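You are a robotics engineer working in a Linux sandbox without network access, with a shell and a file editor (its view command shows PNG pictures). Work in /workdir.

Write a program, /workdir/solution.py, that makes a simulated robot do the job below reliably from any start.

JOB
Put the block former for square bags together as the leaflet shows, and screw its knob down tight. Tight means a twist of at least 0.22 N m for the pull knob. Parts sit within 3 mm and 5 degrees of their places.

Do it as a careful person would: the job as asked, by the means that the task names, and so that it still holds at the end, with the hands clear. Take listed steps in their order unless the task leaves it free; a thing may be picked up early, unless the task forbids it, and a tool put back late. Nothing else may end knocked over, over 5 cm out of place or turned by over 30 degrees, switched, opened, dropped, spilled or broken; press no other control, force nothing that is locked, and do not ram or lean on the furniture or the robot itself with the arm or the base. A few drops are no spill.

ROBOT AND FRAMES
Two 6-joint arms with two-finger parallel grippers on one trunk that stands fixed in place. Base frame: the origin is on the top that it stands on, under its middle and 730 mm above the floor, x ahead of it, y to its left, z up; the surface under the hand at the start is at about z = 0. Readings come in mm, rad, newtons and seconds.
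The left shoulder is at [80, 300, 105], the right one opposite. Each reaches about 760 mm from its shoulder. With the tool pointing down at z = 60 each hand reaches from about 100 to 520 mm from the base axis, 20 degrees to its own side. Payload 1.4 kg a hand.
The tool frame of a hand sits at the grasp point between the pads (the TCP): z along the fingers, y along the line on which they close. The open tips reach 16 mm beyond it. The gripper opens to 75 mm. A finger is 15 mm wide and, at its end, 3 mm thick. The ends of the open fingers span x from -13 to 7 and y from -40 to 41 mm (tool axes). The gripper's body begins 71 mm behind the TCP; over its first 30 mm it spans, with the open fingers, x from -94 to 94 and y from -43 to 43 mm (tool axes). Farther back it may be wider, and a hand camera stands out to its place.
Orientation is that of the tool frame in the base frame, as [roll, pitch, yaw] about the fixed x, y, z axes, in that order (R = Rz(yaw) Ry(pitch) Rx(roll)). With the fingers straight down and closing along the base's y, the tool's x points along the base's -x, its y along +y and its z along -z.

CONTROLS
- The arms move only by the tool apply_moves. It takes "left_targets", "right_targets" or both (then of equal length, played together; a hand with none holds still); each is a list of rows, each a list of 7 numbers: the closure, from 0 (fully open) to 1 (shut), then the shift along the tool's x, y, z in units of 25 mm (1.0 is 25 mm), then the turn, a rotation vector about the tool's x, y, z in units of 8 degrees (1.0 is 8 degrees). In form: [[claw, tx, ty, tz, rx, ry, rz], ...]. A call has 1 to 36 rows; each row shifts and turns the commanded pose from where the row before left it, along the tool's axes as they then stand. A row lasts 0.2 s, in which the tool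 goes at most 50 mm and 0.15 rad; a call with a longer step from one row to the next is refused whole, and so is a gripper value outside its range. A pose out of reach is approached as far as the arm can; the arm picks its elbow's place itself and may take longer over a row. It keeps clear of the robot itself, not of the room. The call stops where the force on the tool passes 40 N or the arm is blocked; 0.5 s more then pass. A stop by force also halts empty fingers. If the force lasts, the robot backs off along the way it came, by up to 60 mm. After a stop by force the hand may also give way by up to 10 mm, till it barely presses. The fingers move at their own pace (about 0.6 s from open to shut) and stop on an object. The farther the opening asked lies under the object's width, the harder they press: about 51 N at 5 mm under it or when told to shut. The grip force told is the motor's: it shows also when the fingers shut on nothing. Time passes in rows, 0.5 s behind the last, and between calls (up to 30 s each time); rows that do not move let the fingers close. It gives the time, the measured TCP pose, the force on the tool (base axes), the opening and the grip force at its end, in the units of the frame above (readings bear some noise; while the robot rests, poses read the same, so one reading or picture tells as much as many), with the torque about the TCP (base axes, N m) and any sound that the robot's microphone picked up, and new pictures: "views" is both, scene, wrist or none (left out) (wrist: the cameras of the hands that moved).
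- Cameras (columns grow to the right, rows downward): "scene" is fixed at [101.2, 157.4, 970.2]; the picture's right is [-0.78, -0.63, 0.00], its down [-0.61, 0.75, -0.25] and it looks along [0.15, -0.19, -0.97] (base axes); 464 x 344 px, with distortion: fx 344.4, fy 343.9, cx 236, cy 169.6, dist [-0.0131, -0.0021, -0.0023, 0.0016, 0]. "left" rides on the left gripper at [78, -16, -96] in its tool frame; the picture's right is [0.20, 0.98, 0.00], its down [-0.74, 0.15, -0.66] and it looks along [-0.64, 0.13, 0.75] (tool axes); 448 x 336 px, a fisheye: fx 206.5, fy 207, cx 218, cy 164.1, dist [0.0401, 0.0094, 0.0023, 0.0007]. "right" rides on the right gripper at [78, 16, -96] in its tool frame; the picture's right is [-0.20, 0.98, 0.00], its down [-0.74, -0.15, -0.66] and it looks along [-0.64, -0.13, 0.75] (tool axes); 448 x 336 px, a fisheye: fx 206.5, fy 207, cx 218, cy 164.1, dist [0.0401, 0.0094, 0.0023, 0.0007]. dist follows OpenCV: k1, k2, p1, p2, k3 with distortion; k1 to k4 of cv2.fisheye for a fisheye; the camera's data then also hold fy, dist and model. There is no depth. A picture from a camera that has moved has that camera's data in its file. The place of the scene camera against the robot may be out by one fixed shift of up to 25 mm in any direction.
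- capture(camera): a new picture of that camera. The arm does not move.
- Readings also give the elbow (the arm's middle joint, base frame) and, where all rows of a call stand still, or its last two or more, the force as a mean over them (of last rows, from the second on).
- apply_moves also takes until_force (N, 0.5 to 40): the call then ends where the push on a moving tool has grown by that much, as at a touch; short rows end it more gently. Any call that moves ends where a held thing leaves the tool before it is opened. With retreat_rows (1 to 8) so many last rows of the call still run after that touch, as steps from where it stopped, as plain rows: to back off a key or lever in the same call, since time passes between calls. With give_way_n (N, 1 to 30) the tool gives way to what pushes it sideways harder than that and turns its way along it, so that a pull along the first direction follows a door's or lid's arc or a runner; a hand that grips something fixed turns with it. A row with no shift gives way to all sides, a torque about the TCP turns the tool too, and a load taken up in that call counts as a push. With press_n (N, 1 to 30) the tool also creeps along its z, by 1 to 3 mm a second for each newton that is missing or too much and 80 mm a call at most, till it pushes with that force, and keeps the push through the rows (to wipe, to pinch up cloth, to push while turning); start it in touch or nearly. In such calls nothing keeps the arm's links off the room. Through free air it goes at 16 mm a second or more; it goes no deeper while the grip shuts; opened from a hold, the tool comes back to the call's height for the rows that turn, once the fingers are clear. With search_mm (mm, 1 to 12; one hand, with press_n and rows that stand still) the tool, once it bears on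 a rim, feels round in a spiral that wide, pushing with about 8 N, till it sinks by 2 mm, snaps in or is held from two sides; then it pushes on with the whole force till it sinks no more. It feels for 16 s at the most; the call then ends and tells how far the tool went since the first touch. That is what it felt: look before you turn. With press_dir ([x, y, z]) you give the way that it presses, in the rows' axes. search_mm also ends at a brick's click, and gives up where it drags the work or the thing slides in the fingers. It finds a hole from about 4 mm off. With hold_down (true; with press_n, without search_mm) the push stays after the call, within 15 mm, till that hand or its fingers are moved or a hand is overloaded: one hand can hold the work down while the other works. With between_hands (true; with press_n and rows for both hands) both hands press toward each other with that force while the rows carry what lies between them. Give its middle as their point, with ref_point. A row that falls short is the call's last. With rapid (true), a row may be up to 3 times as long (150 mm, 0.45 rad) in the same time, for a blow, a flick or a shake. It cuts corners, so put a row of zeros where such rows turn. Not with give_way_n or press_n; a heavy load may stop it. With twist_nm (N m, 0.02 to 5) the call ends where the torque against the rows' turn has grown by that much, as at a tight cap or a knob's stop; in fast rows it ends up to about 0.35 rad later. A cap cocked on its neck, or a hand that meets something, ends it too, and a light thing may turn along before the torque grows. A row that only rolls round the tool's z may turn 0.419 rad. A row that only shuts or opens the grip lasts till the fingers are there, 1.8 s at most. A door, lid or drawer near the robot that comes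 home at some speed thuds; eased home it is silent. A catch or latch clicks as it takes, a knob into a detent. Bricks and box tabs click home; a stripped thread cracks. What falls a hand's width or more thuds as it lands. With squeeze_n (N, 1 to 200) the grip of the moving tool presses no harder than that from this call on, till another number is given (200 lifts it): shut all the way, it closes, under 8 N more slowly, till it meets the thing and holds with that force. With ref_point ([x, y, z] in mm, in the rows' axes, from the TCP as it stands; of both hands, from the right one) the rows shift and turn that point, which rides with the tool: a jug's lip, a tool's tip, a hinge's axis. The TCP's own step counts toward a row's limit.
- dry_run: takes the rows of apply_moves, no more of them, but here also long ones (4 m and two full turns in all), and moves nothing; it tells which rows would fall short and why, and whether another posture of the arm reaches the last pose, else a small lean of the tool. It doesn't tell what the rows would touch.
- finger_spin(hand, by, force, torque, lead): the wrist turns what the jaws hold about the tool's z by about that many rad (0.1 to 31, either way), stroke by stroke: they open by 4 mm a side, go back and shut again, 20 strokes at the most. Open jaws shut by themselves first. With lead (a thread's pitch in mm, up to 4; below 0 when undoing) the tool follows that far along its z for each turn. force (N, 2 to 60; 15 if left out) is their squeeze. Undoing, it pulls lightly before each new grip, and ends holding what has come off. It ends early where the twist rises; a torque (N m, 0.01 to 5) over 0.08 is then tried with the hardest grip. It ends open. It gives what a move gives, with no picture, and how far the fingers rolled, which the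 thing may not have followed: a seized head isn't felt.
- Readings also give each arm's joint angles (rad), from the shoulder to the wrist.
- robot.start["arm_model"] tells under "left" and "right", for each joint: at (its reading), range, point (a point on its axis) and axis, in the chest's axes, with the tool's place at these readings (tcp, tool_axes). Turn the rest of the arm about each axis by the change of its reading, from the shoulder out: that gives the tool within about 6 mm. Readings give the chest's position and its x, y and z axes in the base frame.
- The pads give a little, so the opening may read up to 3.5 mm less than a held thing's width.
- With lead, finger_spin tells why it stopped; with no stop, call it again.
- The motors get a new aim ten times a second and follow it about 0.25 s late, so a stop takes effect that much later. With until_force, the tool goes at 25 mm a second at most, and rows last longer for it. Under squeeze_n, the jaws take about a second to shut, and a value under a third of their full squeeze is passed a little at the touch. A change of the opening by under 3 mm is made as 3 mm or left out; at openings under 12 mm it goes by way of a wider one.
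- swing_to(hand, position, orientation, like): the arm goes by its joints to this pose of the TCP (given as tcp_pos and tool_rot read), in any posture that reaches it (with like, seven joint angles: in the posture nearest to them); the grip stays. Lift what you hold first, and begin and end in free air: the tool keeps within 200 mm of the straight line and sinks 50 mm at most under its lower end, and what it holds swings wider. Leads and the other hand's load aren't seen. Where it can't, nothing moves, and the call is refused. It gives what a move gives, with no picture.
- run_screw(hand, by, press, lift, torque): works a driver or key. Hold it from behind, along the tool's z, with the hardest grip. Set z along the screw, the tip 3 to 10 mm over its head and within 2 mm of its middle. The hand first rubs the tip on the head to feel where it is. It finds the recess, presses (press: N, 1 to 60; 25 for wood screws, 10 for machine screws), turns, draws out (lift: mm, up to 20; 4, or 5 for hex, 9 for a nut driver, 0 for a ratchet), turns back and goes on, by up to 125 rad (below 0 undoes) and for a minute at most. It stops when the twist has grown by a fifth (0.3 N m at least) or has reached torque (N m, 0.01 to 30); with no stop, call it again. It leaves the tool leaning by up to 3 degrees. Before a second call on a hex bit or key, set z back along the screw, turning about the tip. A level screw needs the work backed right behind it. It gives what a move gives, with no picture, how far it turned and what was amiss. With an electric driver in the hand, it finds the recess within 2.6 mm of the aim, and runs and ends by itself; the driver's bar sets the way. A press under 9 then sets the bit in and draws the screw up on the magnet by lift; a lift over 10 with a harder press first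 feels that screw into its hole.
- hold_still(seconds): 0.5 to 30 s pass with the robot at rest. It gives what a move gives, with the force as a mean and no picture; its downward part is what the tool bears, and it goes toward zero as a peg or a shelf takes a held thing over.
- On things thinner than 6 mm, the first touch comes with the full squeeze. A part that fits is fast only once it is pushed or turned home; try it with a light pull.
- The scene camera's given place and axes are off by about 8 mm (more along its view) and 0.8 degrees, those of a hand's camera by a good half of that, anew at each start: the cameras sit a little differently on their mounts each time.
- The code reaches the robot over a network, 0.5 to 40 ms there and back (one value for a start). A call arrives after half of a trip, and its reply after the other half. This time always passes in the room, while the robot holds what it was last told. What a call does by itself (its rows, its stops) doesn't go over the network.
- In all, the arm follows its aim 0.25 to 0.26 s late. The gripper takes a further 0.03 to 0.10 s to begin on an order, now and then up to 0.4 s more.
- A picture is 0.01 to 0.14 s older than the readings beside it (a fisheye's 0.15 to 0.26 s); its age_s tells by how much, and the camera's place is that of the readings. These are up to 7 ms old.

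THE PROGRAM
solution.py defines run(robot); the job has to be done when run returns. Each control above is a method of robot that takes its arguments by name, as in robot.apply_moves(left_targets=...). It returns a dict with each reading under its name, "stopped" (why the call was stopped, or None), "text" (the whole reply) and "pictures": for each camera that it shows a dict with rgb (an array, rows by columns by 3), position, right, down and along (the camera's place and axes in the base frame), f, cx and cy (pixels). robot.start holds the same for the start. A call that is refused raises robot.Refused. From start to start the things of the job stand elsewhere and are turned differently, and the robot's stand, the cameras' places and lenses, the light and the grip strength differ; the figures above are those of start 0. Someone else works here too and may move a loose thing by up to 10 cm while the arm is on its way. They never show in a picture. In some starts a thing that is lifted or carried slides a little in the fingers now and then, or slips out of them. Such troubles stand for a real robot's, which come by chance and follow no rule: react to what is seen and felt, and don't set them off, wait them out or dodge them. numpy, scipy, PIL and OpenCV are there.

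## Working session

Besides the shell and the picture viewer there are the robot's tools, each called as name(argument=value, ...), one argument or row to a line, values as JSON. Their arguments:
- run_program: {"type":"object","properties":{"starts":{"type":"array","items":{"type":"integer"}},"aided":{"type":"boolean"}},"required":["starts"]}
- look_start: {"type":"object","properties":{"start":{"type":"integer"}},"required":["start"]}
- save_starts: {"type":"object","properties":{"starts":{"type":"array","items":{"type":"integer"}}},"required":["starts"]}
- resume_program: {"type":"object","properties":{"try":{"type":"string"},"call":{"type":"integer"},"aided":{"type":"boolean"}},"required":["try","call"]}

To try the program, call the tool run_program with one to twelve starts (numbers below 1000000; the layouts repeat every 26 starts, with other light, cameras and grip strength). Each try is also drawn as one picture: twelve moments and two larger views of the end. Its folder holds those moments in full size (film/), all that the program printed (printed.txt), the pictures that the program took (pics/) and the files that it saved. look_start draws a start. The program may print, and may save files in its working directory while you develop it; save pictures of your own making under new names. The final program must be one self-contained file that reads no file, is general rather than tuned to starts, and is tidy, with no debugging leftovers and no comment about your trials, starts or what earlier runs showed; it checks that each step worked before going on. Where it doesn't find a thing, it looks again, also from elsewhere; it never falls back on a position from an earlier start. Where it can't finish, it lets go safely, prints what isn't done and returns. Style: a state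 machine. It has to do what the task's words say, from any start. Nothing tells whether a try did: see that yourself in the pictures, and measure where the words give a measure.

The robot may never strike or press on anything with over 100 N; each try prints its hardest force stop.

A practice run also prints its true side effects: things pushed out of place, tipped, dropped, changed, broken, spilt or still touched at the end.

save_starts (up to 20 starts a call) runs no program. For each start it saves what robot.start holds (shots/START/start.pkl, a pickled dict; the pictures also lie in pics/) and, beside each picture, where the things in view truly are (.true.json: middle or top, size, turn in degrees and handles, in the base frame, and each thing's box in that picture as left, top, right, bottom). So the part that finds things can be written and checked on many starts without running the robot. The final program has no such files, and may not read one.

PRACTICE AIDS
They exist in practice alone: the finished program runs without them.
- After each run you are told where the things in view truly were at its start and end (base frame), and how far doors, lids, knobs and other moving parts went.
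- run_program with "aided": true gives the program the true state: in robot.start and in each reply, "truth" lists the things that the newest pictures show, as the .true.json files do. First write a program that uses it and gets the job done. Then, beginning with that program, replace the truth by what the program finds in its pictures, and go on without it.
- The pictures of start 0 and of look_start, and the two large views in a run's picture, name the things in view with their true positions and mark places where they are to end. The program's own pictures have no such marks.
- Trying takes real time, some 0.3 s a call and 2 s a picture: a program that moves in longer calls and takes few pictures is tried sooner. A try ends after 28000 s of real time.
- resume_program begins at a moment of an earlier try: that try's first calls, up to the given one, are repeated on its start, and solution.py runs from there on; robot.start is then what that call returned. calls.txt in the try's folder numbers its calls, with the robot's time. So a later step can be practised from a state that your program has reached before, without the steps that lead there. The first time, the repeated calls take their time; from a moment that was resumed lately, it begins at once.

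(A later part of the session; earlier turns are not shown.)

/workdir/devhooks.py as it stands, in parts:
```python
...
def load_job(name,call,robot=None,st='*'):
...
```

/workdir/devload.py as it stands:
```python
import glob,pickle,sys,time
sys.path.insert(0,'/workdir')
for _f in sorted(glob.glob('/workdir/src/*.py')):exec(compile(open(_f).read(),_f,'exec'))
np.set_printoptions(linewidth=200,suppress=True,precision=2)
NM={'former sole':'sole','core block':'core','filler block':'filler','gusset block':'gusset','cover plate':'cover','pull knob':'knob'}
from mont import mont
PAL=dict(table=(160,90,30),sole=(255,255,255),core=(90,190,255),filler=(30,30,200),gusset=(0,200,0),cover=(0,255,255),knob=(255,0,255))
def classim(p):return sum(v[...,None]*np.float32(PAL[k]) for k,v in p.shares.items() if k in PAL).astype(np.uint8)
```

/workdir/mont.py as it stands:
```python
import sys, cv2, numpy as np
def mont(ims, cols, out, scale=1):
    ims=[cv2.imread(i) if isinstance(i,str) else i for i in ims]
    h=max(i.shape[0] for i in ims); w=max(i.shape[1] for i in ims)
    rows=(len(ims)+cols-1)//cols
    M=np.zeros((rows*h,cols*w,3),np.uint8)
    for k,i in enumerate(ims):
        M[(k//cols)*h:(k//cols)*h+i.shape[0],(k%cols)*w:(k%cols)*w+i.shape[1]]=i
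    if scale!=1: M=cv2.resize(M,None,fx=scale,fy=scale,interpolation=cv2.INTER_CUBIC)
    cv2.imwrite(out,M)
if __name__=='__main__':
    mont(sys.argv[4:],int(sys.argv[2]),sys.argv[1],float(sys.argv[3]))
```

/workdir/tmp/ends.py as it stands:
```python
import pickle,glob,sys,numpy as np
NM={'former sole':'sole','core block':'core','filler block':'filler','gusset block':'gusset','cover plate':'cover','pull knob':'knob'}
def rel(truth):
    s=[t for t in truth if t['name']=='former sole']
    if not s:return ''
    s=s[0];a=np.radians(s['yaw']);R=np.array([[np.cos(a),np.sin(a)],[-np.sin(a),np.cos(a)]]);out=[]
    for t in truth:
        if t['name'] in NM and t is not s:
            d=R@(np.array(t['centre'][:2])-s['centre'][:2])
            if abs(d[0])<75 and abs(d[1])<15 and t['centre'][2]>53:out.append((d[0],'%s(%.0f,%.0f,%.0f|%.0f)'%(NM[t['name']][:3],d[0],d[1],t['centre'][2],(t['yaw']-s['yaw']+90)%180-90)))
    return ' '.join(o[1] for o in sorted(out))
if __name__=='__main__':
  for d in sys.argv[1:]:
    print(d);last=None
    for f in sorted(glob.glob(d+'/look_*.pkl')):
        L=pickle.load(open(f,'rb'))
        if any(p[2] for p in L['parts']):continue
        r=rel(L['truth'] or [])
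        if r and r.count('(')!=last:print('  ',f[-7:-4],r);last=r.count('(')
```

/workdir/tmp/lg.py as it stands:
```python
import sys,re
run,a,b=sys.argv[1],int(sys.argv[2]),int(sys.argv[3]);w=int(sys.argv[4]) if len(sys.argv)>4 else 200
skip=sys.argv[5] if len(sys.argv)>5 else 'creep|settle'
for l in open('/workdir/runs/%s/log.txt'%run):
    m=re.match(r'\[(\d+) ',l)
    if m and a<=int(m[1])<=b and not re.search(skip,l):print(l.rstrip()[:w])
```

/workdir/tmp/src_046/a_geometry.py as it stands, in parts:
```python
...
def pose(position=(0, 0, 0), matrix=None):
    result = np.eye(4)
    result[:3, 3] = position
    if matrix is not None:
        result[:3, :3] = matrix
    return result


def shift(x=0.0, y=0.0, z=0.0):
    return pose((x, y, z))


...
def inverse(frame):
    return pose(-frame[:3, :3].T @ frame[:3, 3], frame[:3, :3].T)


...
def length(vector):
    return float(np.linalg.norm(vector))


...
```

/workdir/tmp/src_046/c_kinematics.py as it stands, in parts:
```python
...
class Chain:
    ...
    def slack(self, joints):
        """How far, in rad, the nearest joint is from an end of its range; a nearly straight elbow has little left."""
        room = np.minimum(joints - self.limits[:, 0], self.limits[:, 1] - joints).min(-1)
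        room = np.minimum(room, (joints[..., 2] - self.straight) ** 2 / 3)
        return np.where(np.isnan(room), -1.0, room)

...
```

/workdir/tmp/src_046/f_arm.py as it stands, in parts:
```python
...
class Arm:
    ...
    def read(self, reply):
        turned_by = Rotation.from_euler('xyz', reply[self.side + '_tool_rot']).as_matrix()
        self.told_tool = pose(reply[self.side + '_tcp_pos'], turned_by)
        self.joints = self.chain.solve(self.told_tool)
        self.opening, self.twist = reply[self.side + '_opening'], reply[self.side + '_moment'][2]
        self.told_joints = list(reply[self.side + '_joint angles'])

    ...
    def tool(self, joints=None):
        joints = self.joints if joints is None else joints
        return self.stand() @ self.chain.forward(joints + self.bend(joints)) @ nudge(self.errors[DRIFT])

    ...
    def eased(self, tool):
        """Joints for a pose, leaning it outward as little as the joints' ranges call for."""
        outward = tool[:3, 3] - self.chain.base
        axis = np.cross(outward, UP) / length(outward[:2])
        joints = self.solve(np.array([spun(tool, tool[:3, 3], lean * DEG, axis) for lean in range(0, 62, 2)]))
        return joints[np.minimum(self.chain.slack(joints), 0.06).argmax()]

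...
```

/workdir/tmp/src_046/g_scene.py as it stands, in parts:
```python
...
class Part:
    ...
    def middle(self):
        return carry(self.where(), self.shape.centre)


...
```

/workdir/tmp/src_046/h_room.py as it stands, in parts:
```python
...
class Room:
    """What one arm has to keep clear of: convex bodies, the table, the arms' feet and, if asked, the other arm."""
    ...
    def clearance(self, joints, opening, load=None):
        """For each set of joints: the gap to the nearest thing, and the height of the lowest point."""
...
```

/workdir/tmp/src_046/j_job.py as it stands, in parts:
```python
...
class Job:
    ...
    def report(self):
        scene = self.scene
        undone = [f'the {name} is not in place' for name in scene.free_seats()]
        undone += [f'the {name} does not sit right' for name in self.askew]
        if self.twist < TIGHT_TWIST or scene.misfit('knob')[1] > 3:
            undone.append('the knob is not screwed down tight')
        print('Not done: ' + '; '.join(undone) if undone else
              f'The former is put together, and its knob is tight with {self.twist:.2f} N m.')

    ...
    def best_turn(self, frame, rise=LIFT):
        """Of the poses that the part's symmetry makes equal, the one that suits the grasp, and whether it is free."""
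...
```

```bash
cd /workdir && python3 tmp/sm.py 047 | sed 's/The former is put together, and its knob is tight with/OK/' | cut -c1-330
```

```text
== 047_start162 39:rCOV~ 
   45 grasp: the cover is no longer seen 50:rCOV~ 74:lSOL 99:lCOR 145:lFIL DROP 167:rFIL 210:lFIL~ 235:lFIL DROP 257:lFIL~ 281:lFIL DROP 307:lFIL~ DROP 329:lFIL~ 353:rFIL 396:rGUS 439:lGUS 493:rCOV 531:rKNO T 
   685 OK 0.47 N m. (real 1627 s cpu 194, 13 strokes)
== 047_start163 39:rSOL 63:lCOR DROP 89:lCOR~ 114:lCOR DROP 139:lFIL~ DROP 162:lFIL~ 186:lCOR~ DROP 214:lCOR~ 
   216 REACH ["left hand out of reach, approached as far as the arm can: row 31 (row 31: the arm would meet the robot's body; short by 3.0 mm and 0.07 rad)"] 
   216 approach: the left arm stopped: out of reach 222:lCOR~ 
   224 REACH ["left hand out of reach, approached as far as the arm can: row 15 (row 15: the arm would meet the robot's body; short by 2.0 mm and 0.052 rad)"] 
   224 approach: the left arm stopped: out of reach 231:lCOR~ 
   234 REACH ["left hand out of reach, approached as far as the arm can: row 21 (row 21: the arm would meet the robot's body; short by 4.0 mm and 0.052 rad)"] 
   234 approach: the left arm stopped: out of reach 
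   234 recover: swing_to was refused: it found no way there; nothing moved 240:lCOR~ 265:lCOR SLIP 285:lCOR 336:lFIL 377:lFIL 420:rGUS 462:lGUS 510:rCOV 551:rKNO T 
   738 OK 0.47 N m. (real 1808 s cpu 232, 16 strokes)
== 047_start164 39:lSOL 63:lCOR DROP 85:lCOR~ DROP 107:lCOR~ 131:rCOR 177:lFIL DROP 207:rFIL~ DROP 229:lFIL 275:lFIL~ 300:lFIL 342:lGUS miss 407:rGUS~ 432:rGUS 482:rCOV 519:lKNO T 
   688 OK 0.47 N m. (real 1693 s cpu 192, 16 strokes)
== 047_start165 39:lSOL DROP 61:rSOL 86:rCOR 131:rFIL DROP 155:lFIL SLIP 181:rFIL~ 205:rFIL miss miss miss 311:lFIL~ 337:lFIL 
   338 approach: there is no free way for the left arm 343:lFIL 386:rGUS DROP 411:lGUS~ DROP 434:rGUS 480:rGUS~ 504:lGUS 558:rCOV 
   564 grasp: the cover is no longer seen 569:rCOV 606:rKNO T 
   760 OK 0.47 N m. (real 1719 s cpu 184, 14 strokes)
== 047_start167 37:lSOL 61:lCOR DROP 85:lCOR~ 109:lCOR 155:lFIL 198:rFIL 245:lGUS 286:lGUS~ 310:lGUS miss miss miss miss miss miss 
   431 try_again: the gusset does not go in put_away 443:lGUS 501:rCOV 539:lKNO~ 564:lKNO miss T 
   742 OK 0.45 N m. (real 1721 s cpu 160, 14 strokes)
== 047_start168 33:lSOL DROP 62:lSOL 87:lCOR 137:lFIL 178:lFIL~ DROP 200:rFIL~ 225:lFIL DROP 251:rFIL~ 275:rFIL 317:lGUS DROP 340:lGUS miss 402:lGUS~ 426:rGUS 472:lCOV 506:lKNO T 
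   700 OK 0.53 N m. (real 1608 s cpu 155, 18 strokes)
== 047_start169 37:lCOR~ 61:lSOL DROP 86:lSOL 
   90 approach: the sole is not seen where it should be 95:lSOL 
   109 set_down: there is no free way for the left arm put_away 
   111 set_down: there is no free way for the left arm put_away 
   113 set_down: there is no free way for the left arm put_away 125:lSOL 150:lCOR 194:lFIL miss 253:lFIL DROP 277:rFIL~ DROP 302:lFIL~ DROP 329:rFIL~ 354:rFIL 399:rGUS 450:lGUS 503:rCOV 537:lKNO T 
   697 OK 0.47 N m. (real 1671 s cpu 184, 13 strokes)
== 047_start170 39:lFIL~ DROP 63:lFIL~ 87:lSOL 111:lCOR 114:lCOR 163:lFIL DROP 193:lFIL~ 217:lFIL DROP 245:lFIL~ 
   251 grasp: the filler is no longer seen 256:lFIL~ 
   262 grasp: the filler is no longer seen 270:lFIL~ SLIP 299:lFIL~ 323:rFIL DROP 346:lFIL~ 371:lFIL 424:rFIL~ 
   439 set_down: there is no free way for the right arm put_away 
   441 set_down: there is no free way for the right arm put_away 
   443 set_down: there is no free way for the right arm put_away 
   445 set_down: there is no free way for the right arm put_away 
   447 set_down: there is no free way for the right arm put_away 
   449 set_down: there is no free way for the right arm put_away 
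   451 set_down: there is no free way for the right arm put_away 
   453 set_down: there is no free way for the right arm put_away 
   455 set_down: there is no free way for the right arm put_away 
   457 set_down: there is no free way for the right arm put_away 
   459 set_down: there is no free way for the right arm put_away 
   461 set_down: there is no free way for the right arm put_away 
   463 set_down: there is no free way for the right arm put_away 
   465 set_down: there is no free way for the right arm put_away 
   467 set_down: there is no free way for the right arm put_away 
   469 set_down: there is no free way for the right arm put_away 
   471 set_down: there is no free way for the right arm put_away 
   473 set_down: there is no free way for the right arm put_away 
   475 set_down: there is no free way for the right arm put_away 
   477 set_down: there is no free way for the right arm put_away 
   479 set_down: there is no free way for the right arm abandon SLIP 
   512 Not done: the second filler is not in place; the first gusset is not in place; the second gusset is not in place; the cover is  (real 1435 s cpu 290, 0 strokes)
== 047_start171 39:lSOL 63:lCOR DROP 88:lCOR~ 
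   92 approach: the core is not seen where it should be seek 106:lCOR~ 
   108 approach: there is no free way for the left arm 113:lCOR~ DROP 135:lCOR~ DROP 163:lCOR~ 187:rCOR DROP 211:lCOR~ 237:lCOR 280:rFIL 327:lFIL 375:lGUS 419:rGUS~ 
   423 approach: the gusset is not seen where it should be 428:rGUS~ 452:lGUS 500:rCOV 538:lKNO miss miss miss T 
   746 OK 0.47 N m. (real 1934 s cpu 272, 13 strokes)
== 047_start172 seek 49:lSOL DROP 79:lSOL SLIP seek seek 149:lSOL~ 174:lSOL~ 
   180 grasp: the sole is no longer seen 185:lSOL~ DROP 211:lSOL~ 235:lSOL~ 259:lSOL~ 283:lSOL~ 307:lSOL~ 331:lSOL~ 355:lSOL~ 
   379 release: the sole is not seen where it was put 384:lSOL~ 408:lSOL~ 432:lSOL~ 456:lSOL~ 480:lSOL~ 504:lSOL~ 528:lSOL~ 552:lSOL~ 576:lSOL~ 600:lSOL~ 624:lSOL~ 648:lSOL~ DROP 676:lSOL~ 
   690 grasp: the sole is not seen in the hand put_away 702:lSOL~ 
   708 grasp: the sole is no longer seen 713:lSOL~ 737:lSOL~ 740:lSOL~ 764:lSOL~ 788:lSOL~ 812:lSOL~ 836:lSOL~ 860:lSOL~ 
   874 grasp: the sole is not seen in the hand put_away 886:lSOL~ 910:lSOL~ DROP 932:lSOL~ 956:lSOL~ 981:rSOL 1006:lCOR 1052:lFIL 1094:lFIL 1161:lGUS 1206:lGUS 1258:rCOV~ 1262:rCOV~ 1286:rCOV 1334:rKNO miss T 
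   1510 OK 0.45 N m. (real 3211 s cpu 705, 14 strokes)
== 047_start173 39:lSOL DROP 61:lSOL DROP 83:lSOL DROP 106:lCOR~ 131:lSOL 155:lCOR 197:lFIL 255:lFIL~ DROP 277:lFIL~ 301:lFIL 346:lGUS 395:lGUS~ 419:lGUS 467:lCOV 504:lKNO miss T 
   675 OK 0.44 N m. (real 1578 s cpu 157, 13 strokes)
== 047_start174 39:lSOL 63:lCOR SLIP 85:lCOR miss 157:lFIL miss 259:lFIL 314:lGUS miss miss miss miss 421:lGUS 483:lCOV DROP 514:lCOV~ DROP 536:rCOV DROP seek 
   567 the left hand shoves the cover into the open 
   587 the first gusset does not sit right 587:lGUS 
   615 the left hand shoves the cover into the open 634:rCOV~ 659:lCOV SLIP 682:rCOV 718:lKNO~ 
   743 release: the knob is not seen where it was put 748:rKNO T 
   903 OK 0.47 N m. (real 1935 s cpu 210, 13 strokes)
```

```bash
cd /workdir && cat > tmp/t.py <<'EOF'
exec(open('/workdir/devload.py').read());exec(open('/workdir/devhooks.py').read())
say=lambda *a:None
P=builtins.print
for run,call in(('047_start170',439),('047_start170',445),('047_start169',109)):
    job,st=load_job(run,call,st='set_down');arm,part,g=job.arm,job.part,job.move.grasp
    spot,ok=job.best_turn(job.planner.site if job.move.seat else job.move.spot)
    goal=arm.eased(shift(z=28)@spot@inverse(part.frame));room=Room(job.scene,arm)
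    P(run,call,ok,spot[:3,3].round(),spot[2,:3],'grasp',g.tool[:3,3],g.tool[:3,2],'tool',arm.tool()[:3,3].round(),arm.tool()[:3,2])
    P('  joints',arm.joints,goal,'clear',room.clearance(np.array([arm.joints,goal]),arm.opening,arm.load).ravel(),'other',arm.other.tool()[:3,3].round())
    P('  parts',[(p.kind[:3],p.middle().round().astype(int).tolist()) for p in job.scene.parts])
    for t in arm.tool(),arm.tool(goal):
        inward=(arm.chain.base-t[:3,3])*(1,1,0);inward/=length(inward)
        for up,back in((10,0),(20,0),(40,0),(40,20),(90,0),(90,45),(150,0),(150,75)):
            j=arm.eased(pose(up*UP+back*inward)@t);P('     ',up,back,j,'slack %.2f'%arm.chain.slack(j),room.clearance(j[None],arm.opening,arm.load)[0])
EOF
OMP_NUM_THREADS=1 python3 tmp/t.py
```

```text
047_start170 439 True [ 110. -100.    0.] [0. 0. 1.] grasp [ 4.  0. 87.] [-0.9   0.   -0.44] tool [180.  74.  47.] [-0.28  0.34 -0.9 ]
  joints [ 1.19  0.36  1.69  0.81  1.16 -1.01] [ 2.29 -0.19  2.61  1.03  2.65 -1.15] clear [24.18 27.36 29.86 27.05] other [244. 431. 342.]
  parts [('gus', [308, 341, 50]), ('sol', [305, 47, 62]), ('cov', [309, -150, 6]), ('kno', [525, 213, 17]), ('gus', [187, -148, 50]), ('cor', [305, 47, 56]), ('fil', [314, 14, 56]), ('fil', [158, 101, 44])]
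      10 0 [ 1.19  0.35  1.66  0.85  1.16 -1.01] slack 0.67 [24.18 37.36]
      20 0 [ 1.19  0.34  1.63  0.89  1.16 -1.01] slack 0.64 [24.18 47.36]
      40 0 [ 1.19  0.33  1.56  0.96  1.16 -1.01] slack 0.57 [27.39 67.36]
      40 20 [ 1.18  0.26  1.66  0.94  1.16 -1.02] slack 0.60 [37.63 67.36]
      90 0 [ 1.18  0.34  1.36  1.16  1.16 -1.02] slack 0.37 [ 48.31 117.36]
      90 45 [ 1.17  0.16  1.58  1.12  1.16 -1.03] slack 0.42 [ 49.02 117.36]
      150 0 [ 1.18  0.41  1.01  1.44  1.16 -1.02] slack 0.10 [ 47.05 177.36]
      150 75 [ 1.16  0.09  1.42  1.36  1.16 -1.04] slack 0.18 [ 46.75 177.36]
      10 0 [ 2.29 -0.22  2.59  1.09  2.65 -1.15] slack 0.45 [30.67 37.05]
      20 0 [ 2.28 -0.25  2.56  1.14  2.65 -1.15] slack 0.40 [29.35 47.05]
      40 0 [ 2.28 -0.3   2.51  1.24  2.65 -1.15] slack 0.30 [29.32 67.05]
      40 20 [ 2.4  -0.28  2.52  1.39  2.6  -0.94] slack 0.14 [12.04 67.05]
      90 0 [ 2.28 -0.36  2.34  1.47  2.65 -1.16] slack 0.07 [ 43.65 117.05]
      90 45 [ 2.57 -0.34  2.39  1.79  2.5  -0.71] slack -0.25 [ 12.26 117.05]
      150 0 [ 2.3  -0.36  2.23  1.67  2.83 -0.9 ] slack -0.14 [ 44.53 175.46]
      150 75 [ 2.8  -0.36  2.2   2.17  2.33 -0.47] slack -0.64 [ 48.27 177.05]
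047_start170 445 True [150. -60.   0.] [0. 0. 1.] grasp [ 3.04 -0.06 84.97] [-0.9   0.01 -0.44] tool [182.  76.  95.] [-0.28  0.34 -0.9 ]
  joints [ 1.18  0.34  1.52  0.99  1.16 -1.02] [ 1.94 -0.36  2.72  0.42  2.66 -1.9 ] clear [25.35 74.91 12.41 27.05] other [243. 431. 342.]
  parts [('gus', [308, 341, 50]), ('sol', [305, 47, 62]), ('cov', [309, -150, 6]), ('kno', [525, 213, 17]), ('gus', [187, -148, 50]), ('cor', [305, 47, 56]), ('fil', [314, 14, 56]), ('fil', [160, 104, 92])]
      10 0 [ 1.18  0.34  1.49  1.03  1.16 -1.02] slack 0.51 [30.24 84.91]
      20 0 [ 1.18  0.34  1.45  1.07  1.16 -1.02] slack 0.47 [40.24 94.91]
      40 0 [ 1.18  0.34  1.36  1.15  1.16 -1.02] slack 0.39 [ 46.28 114.91]
      40 20 [ 1.18  0.26  1.47  1.13  1.16 -1.02] slack 0.41 [ 53.61 114.91]
      90 0 [ 1.18  0.39  1.09  1.37  1.16 -1.02] slack 0.16 [ 48.99 164.91]
      90 45 [ 1.17  0.2   1.35  1.32  1.16 -1.03] slack 0.22 [ 51.68 164.91]
      150 0 [ 1.17  0.35  0.92  1.45  1.15 -1.02] slack 0.09 [ 60.59 222.21]
      150 75 [ 1.15  0.07  1.27  1.43  1.14 -1.05] slack 0.11 [ 47.72 222.86]
      10 0 [ 1.94 -0.39  2.69  0.48  2.66 -1.9 ] slack 0.16 [12.42 37.05]
      20 0 [ 1.94 -0.42  2.66  0.53  2.66 -1.9 ] slack 0.16 [12.43 47.05]
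      40 0 [ 1.94 -0.46  2.6   0.64  2.66 -1.9 ] slack 0.16 [12.44 67.05]
      40 20 [ 2.02 -0.48  2.6   0.82  2.68 -1.72] slack 0.34 [26.3  67.05]
      90 0 [ 1.93 -0.51  2.42  0.86  2.66 -1.91] slack 0.15 [ 12.48 117.05]
      90 45 [ 2.15 -0.51  2.41  1.3   2.68 -1.43] slack 0.23 [ 28.83 117.05]
      150 0 [ 1.93 -0.51  2.18  1.09  2.66 -1.92] slack 0.14 [ 12.52 177.05]
      150 75 [ 2.35 -0.47  2.18  1.86  2.62 -1.02] slack -0.32 [ 59.76 177.05]
047_start169 109 True [150.  50.   0.] [0. 0. 1.] grasp [ 0.  0. 80.] [ 0.21  0.   -0.98] tool [201. 177. 105.] [ 0.19 -0.06 -0.98]
  joints [ 0.7  -0.35  2.17  1.12  1.63  0.34] [ 1.24 -0.07  1.92  1.07  1.49 -0.34] clear [-1.66 22.82 37.41 27.46] other [ 246. -434.  342.]
  parts [('gus', [304, 354, 50]), ('kno', [454, 177, 17]), ('cov', [404, -210, 6]), ('fil', [326, 12, 50]), ('gus', [214, -229, 50]), ('fil', [231, -73, 50]), ('sol', [203, 176, 86]), ('cor', [267, 94, 50]), ('sol', [202, 177, 62])]
      10 0 [ 0.7  -0.35  2.13  1.16  1.63  0.34] slack 0.38 [-1.57 32.82]
      20 0 [ 0.7  -0.35  2.09  1.2   1.63  0.34] slack 0.34 [-1.57 42.82]
      40 0 [ 0.7  -0.34  2.01  1.27  1.63  0.34] slack 0.26 [-1.43 62.82]
      40 20 [ 0.69 -0.42  2.05  1.3   1.63  0.34] slack 0.23 [ 4.12 62.82]
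      90 0 [ 0.69 -0.3   1.77  1.46  1.63  0.34] slack 0.08 [  0.88 112.82]
      90 45 [ 0.67 -0.54  1.91  1.46  1.62  0.32] slack 0.07 [  3.96 106.31]
      150 0 [ 0.67 -0.43  1.63  1.46  1.61  0.33] slack 0.08 [ 36.82 156.97]
      150 75 [ 0.5  -0.83  1.81  1.47  1.49  0.2 ] slack 0.06 [ 28.99 149.66]
      10 0 [ 1.24 -0.07  1.88  1.11  1.49 -0.34] slack 0.42 [37.41 37.46]
      20 0 [ 1.24 -0.07  1.84  1.15  1.49 -0.34] slack 0.38 [40.86 47.46]
      40 0 [ 1.24 -0.06  1.76  1.23  1.49 -0.34] slack 0.30 [40.98 67.46]
      40 20 [ 1.24 -0.14  1.83  1.24  1.49 -0.34] slack 0.30 [40.69 67.46]
      90 0 [ 1.24 -0.02  1.52  1.44  1.48 -0.35] slack 0.10 [ 41.88 117.46]
      90 45 [ 1.24 -0.19  1.67  1.45  1.48 -0.35] slack 0.08 [ 28.53 117.46]
      150 0 [ 1.23 -0.12  1.37  1.47  1.48 -0.35] slack 0.07 [ 44.98 164.52]
      150 75 [ 1.23 -0.46  1.63  1.45  1.48 -0.35] slack 0.09 [ 34.43 159.56]
```

```bash
cd /workdir && python3 tmp/lg.py 047_start172 211 332 170 'STATE|settle|creep' | cut -c1-170 | head -50
```

```text
[211 t565] look 61 l gus s0.90 c0.98 u3, NEW sol[323, 452, 15] up[-0.0, -1.0, -0.2] s0.64 c0.57 r317
[211 t565]   FORGET sole [320. 449.  15.] None
[211 t565] >> the left hand takes the sole to a free spot
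[214 t577] look 62 l sol s0.76 c0.90 u2
[217 t585] look 63 l sol s0.79 c0.89 u4
[225 t595] look 64 l sol* s0.67 c0.53 u1
[227 t598] look 65 l sol* s0.66 c0.43 u2
[235 t608] look 66 l sol s0.76 c0.92 u0
[235 t608] >> the left hand takes the sole to a free spot
[238 t616] look 67 l sol s0.76 c0.92 u2
[241 t624] look 68 l sol s0.78 c0.91 u6
[249 t634] look 69 l sol* s0.67 c0.43 u1
[251 t636] look 70 l sol* s0.69 c0.60 u2
[259 t646] look 71 l sol s0.75 c0.91 u1
[259 t646] >> the left hand takes the sole to a free spot
[262 t655] look 72 l sol s0.76 c0.92 u0
[265 t662] look 73 l sol s0.78 c0.91 u2
[273 t672] look 74 l sol* s0.68 c0.46 u1
[275 t674] look 75 l sol* s0.71 c0.48 u2
[283 t684] look 76 l sol s0.75 c0.92 u0
[283 t684] >> the left hand takes the sole to a free spot
[286 t691] look 77 l sol s0.77 c0.93 u5
[289 t699] look 78 l sol s0.76 c0.88 u2
[297 t709] look 79 l sol* s0.67 c0.46 u1
[299 t711] look 80 l sol* s0.71 c0.50 u2
[307 t722] look 81 l sol s0.75 c0.91 u1
[307 t722] >> the left hand takes the sole to a free spot
[310 t729] look 82 l sol s0.73 c0.89 u0
[313 t737] look 83 l sol s0.77 c0.90 u5
[321 t746] look 84 l sol* s0.72 c0.47 u1
[323 t749] look 85 l sol* s0.66 c0.46 u2
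[331 t759] look 86 l sol s0.75 c0.91 u1
[331 t759] >> the left hand takes the sole to a free spot
```

```bash
cd /workdir; wc -l src/*.py; cat tmp/exp.py | head -60; ls runs | tail -15
```

```text
    91 src/a_geometry.py
   273 src/b_shapes.py
    97 src/c_kinematics.py
   231 src/d_vision.py
    39 src/e_belief.py
   253 src/f_arm.py
   549 src/g_scene.py
   107 src/h_room.py
   303 src/i_planner.py
   593 src/j_job.py
  2536 total
_rng=np.random.default_rng(int(time.time()*1000)%100000+os.getpid())
_grasp=Job.grasp
def grasp(self):
    r=_grasp(self)
    DEV['drop']=DEV.get('drops',0)<4 and _rng.random()<0.4
    return r
Job.grasp=grasp
_send2=Arm.send
def send(self,rows,**k):
    if DEV.get('drop') and self.load is not None and len(rows)>6:
        DEV['drop']=False;DEV['drops']=DEV.get('drops',0)+1
        n=int(_rng.integers(3,min(len(rows)-2,13)));c=max(0,1-(JOB.move.grasp.width+9)/FULL_OPENING)
        rows=rows[:n]+[[c]+r[1:] for r in rows[n:n+3]]
        _send2(self,rows);say('>> INJECTED drop of',self.load.kind,'at',self.load.middle().round())
        self.command,self.in_step=self.told_tool,False
        raise Stopped('dropped')
    return _send2(self,rows,**k)
Arm.send=send
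_step2=Job.step
def step(self,state):
    def wrapped():
        try:return state()
        except (ValueError,LookupError,cv2.error):
            import traceback;say('CRASH caught',traceback.format_exc().replace('\n',' | ')[-290:]);raise
    wrapped.__name__=state.__name__
    return _step2(self,state if state==self.abandon else wrapped)
Job.step=step
046_start159
046_start160
046_start161
047_start162
047_start163
047_start164
047_start165
047_start167
047_start168
047_start169
047_start170
047_start171
047_start172
047_start173
047_start174
```

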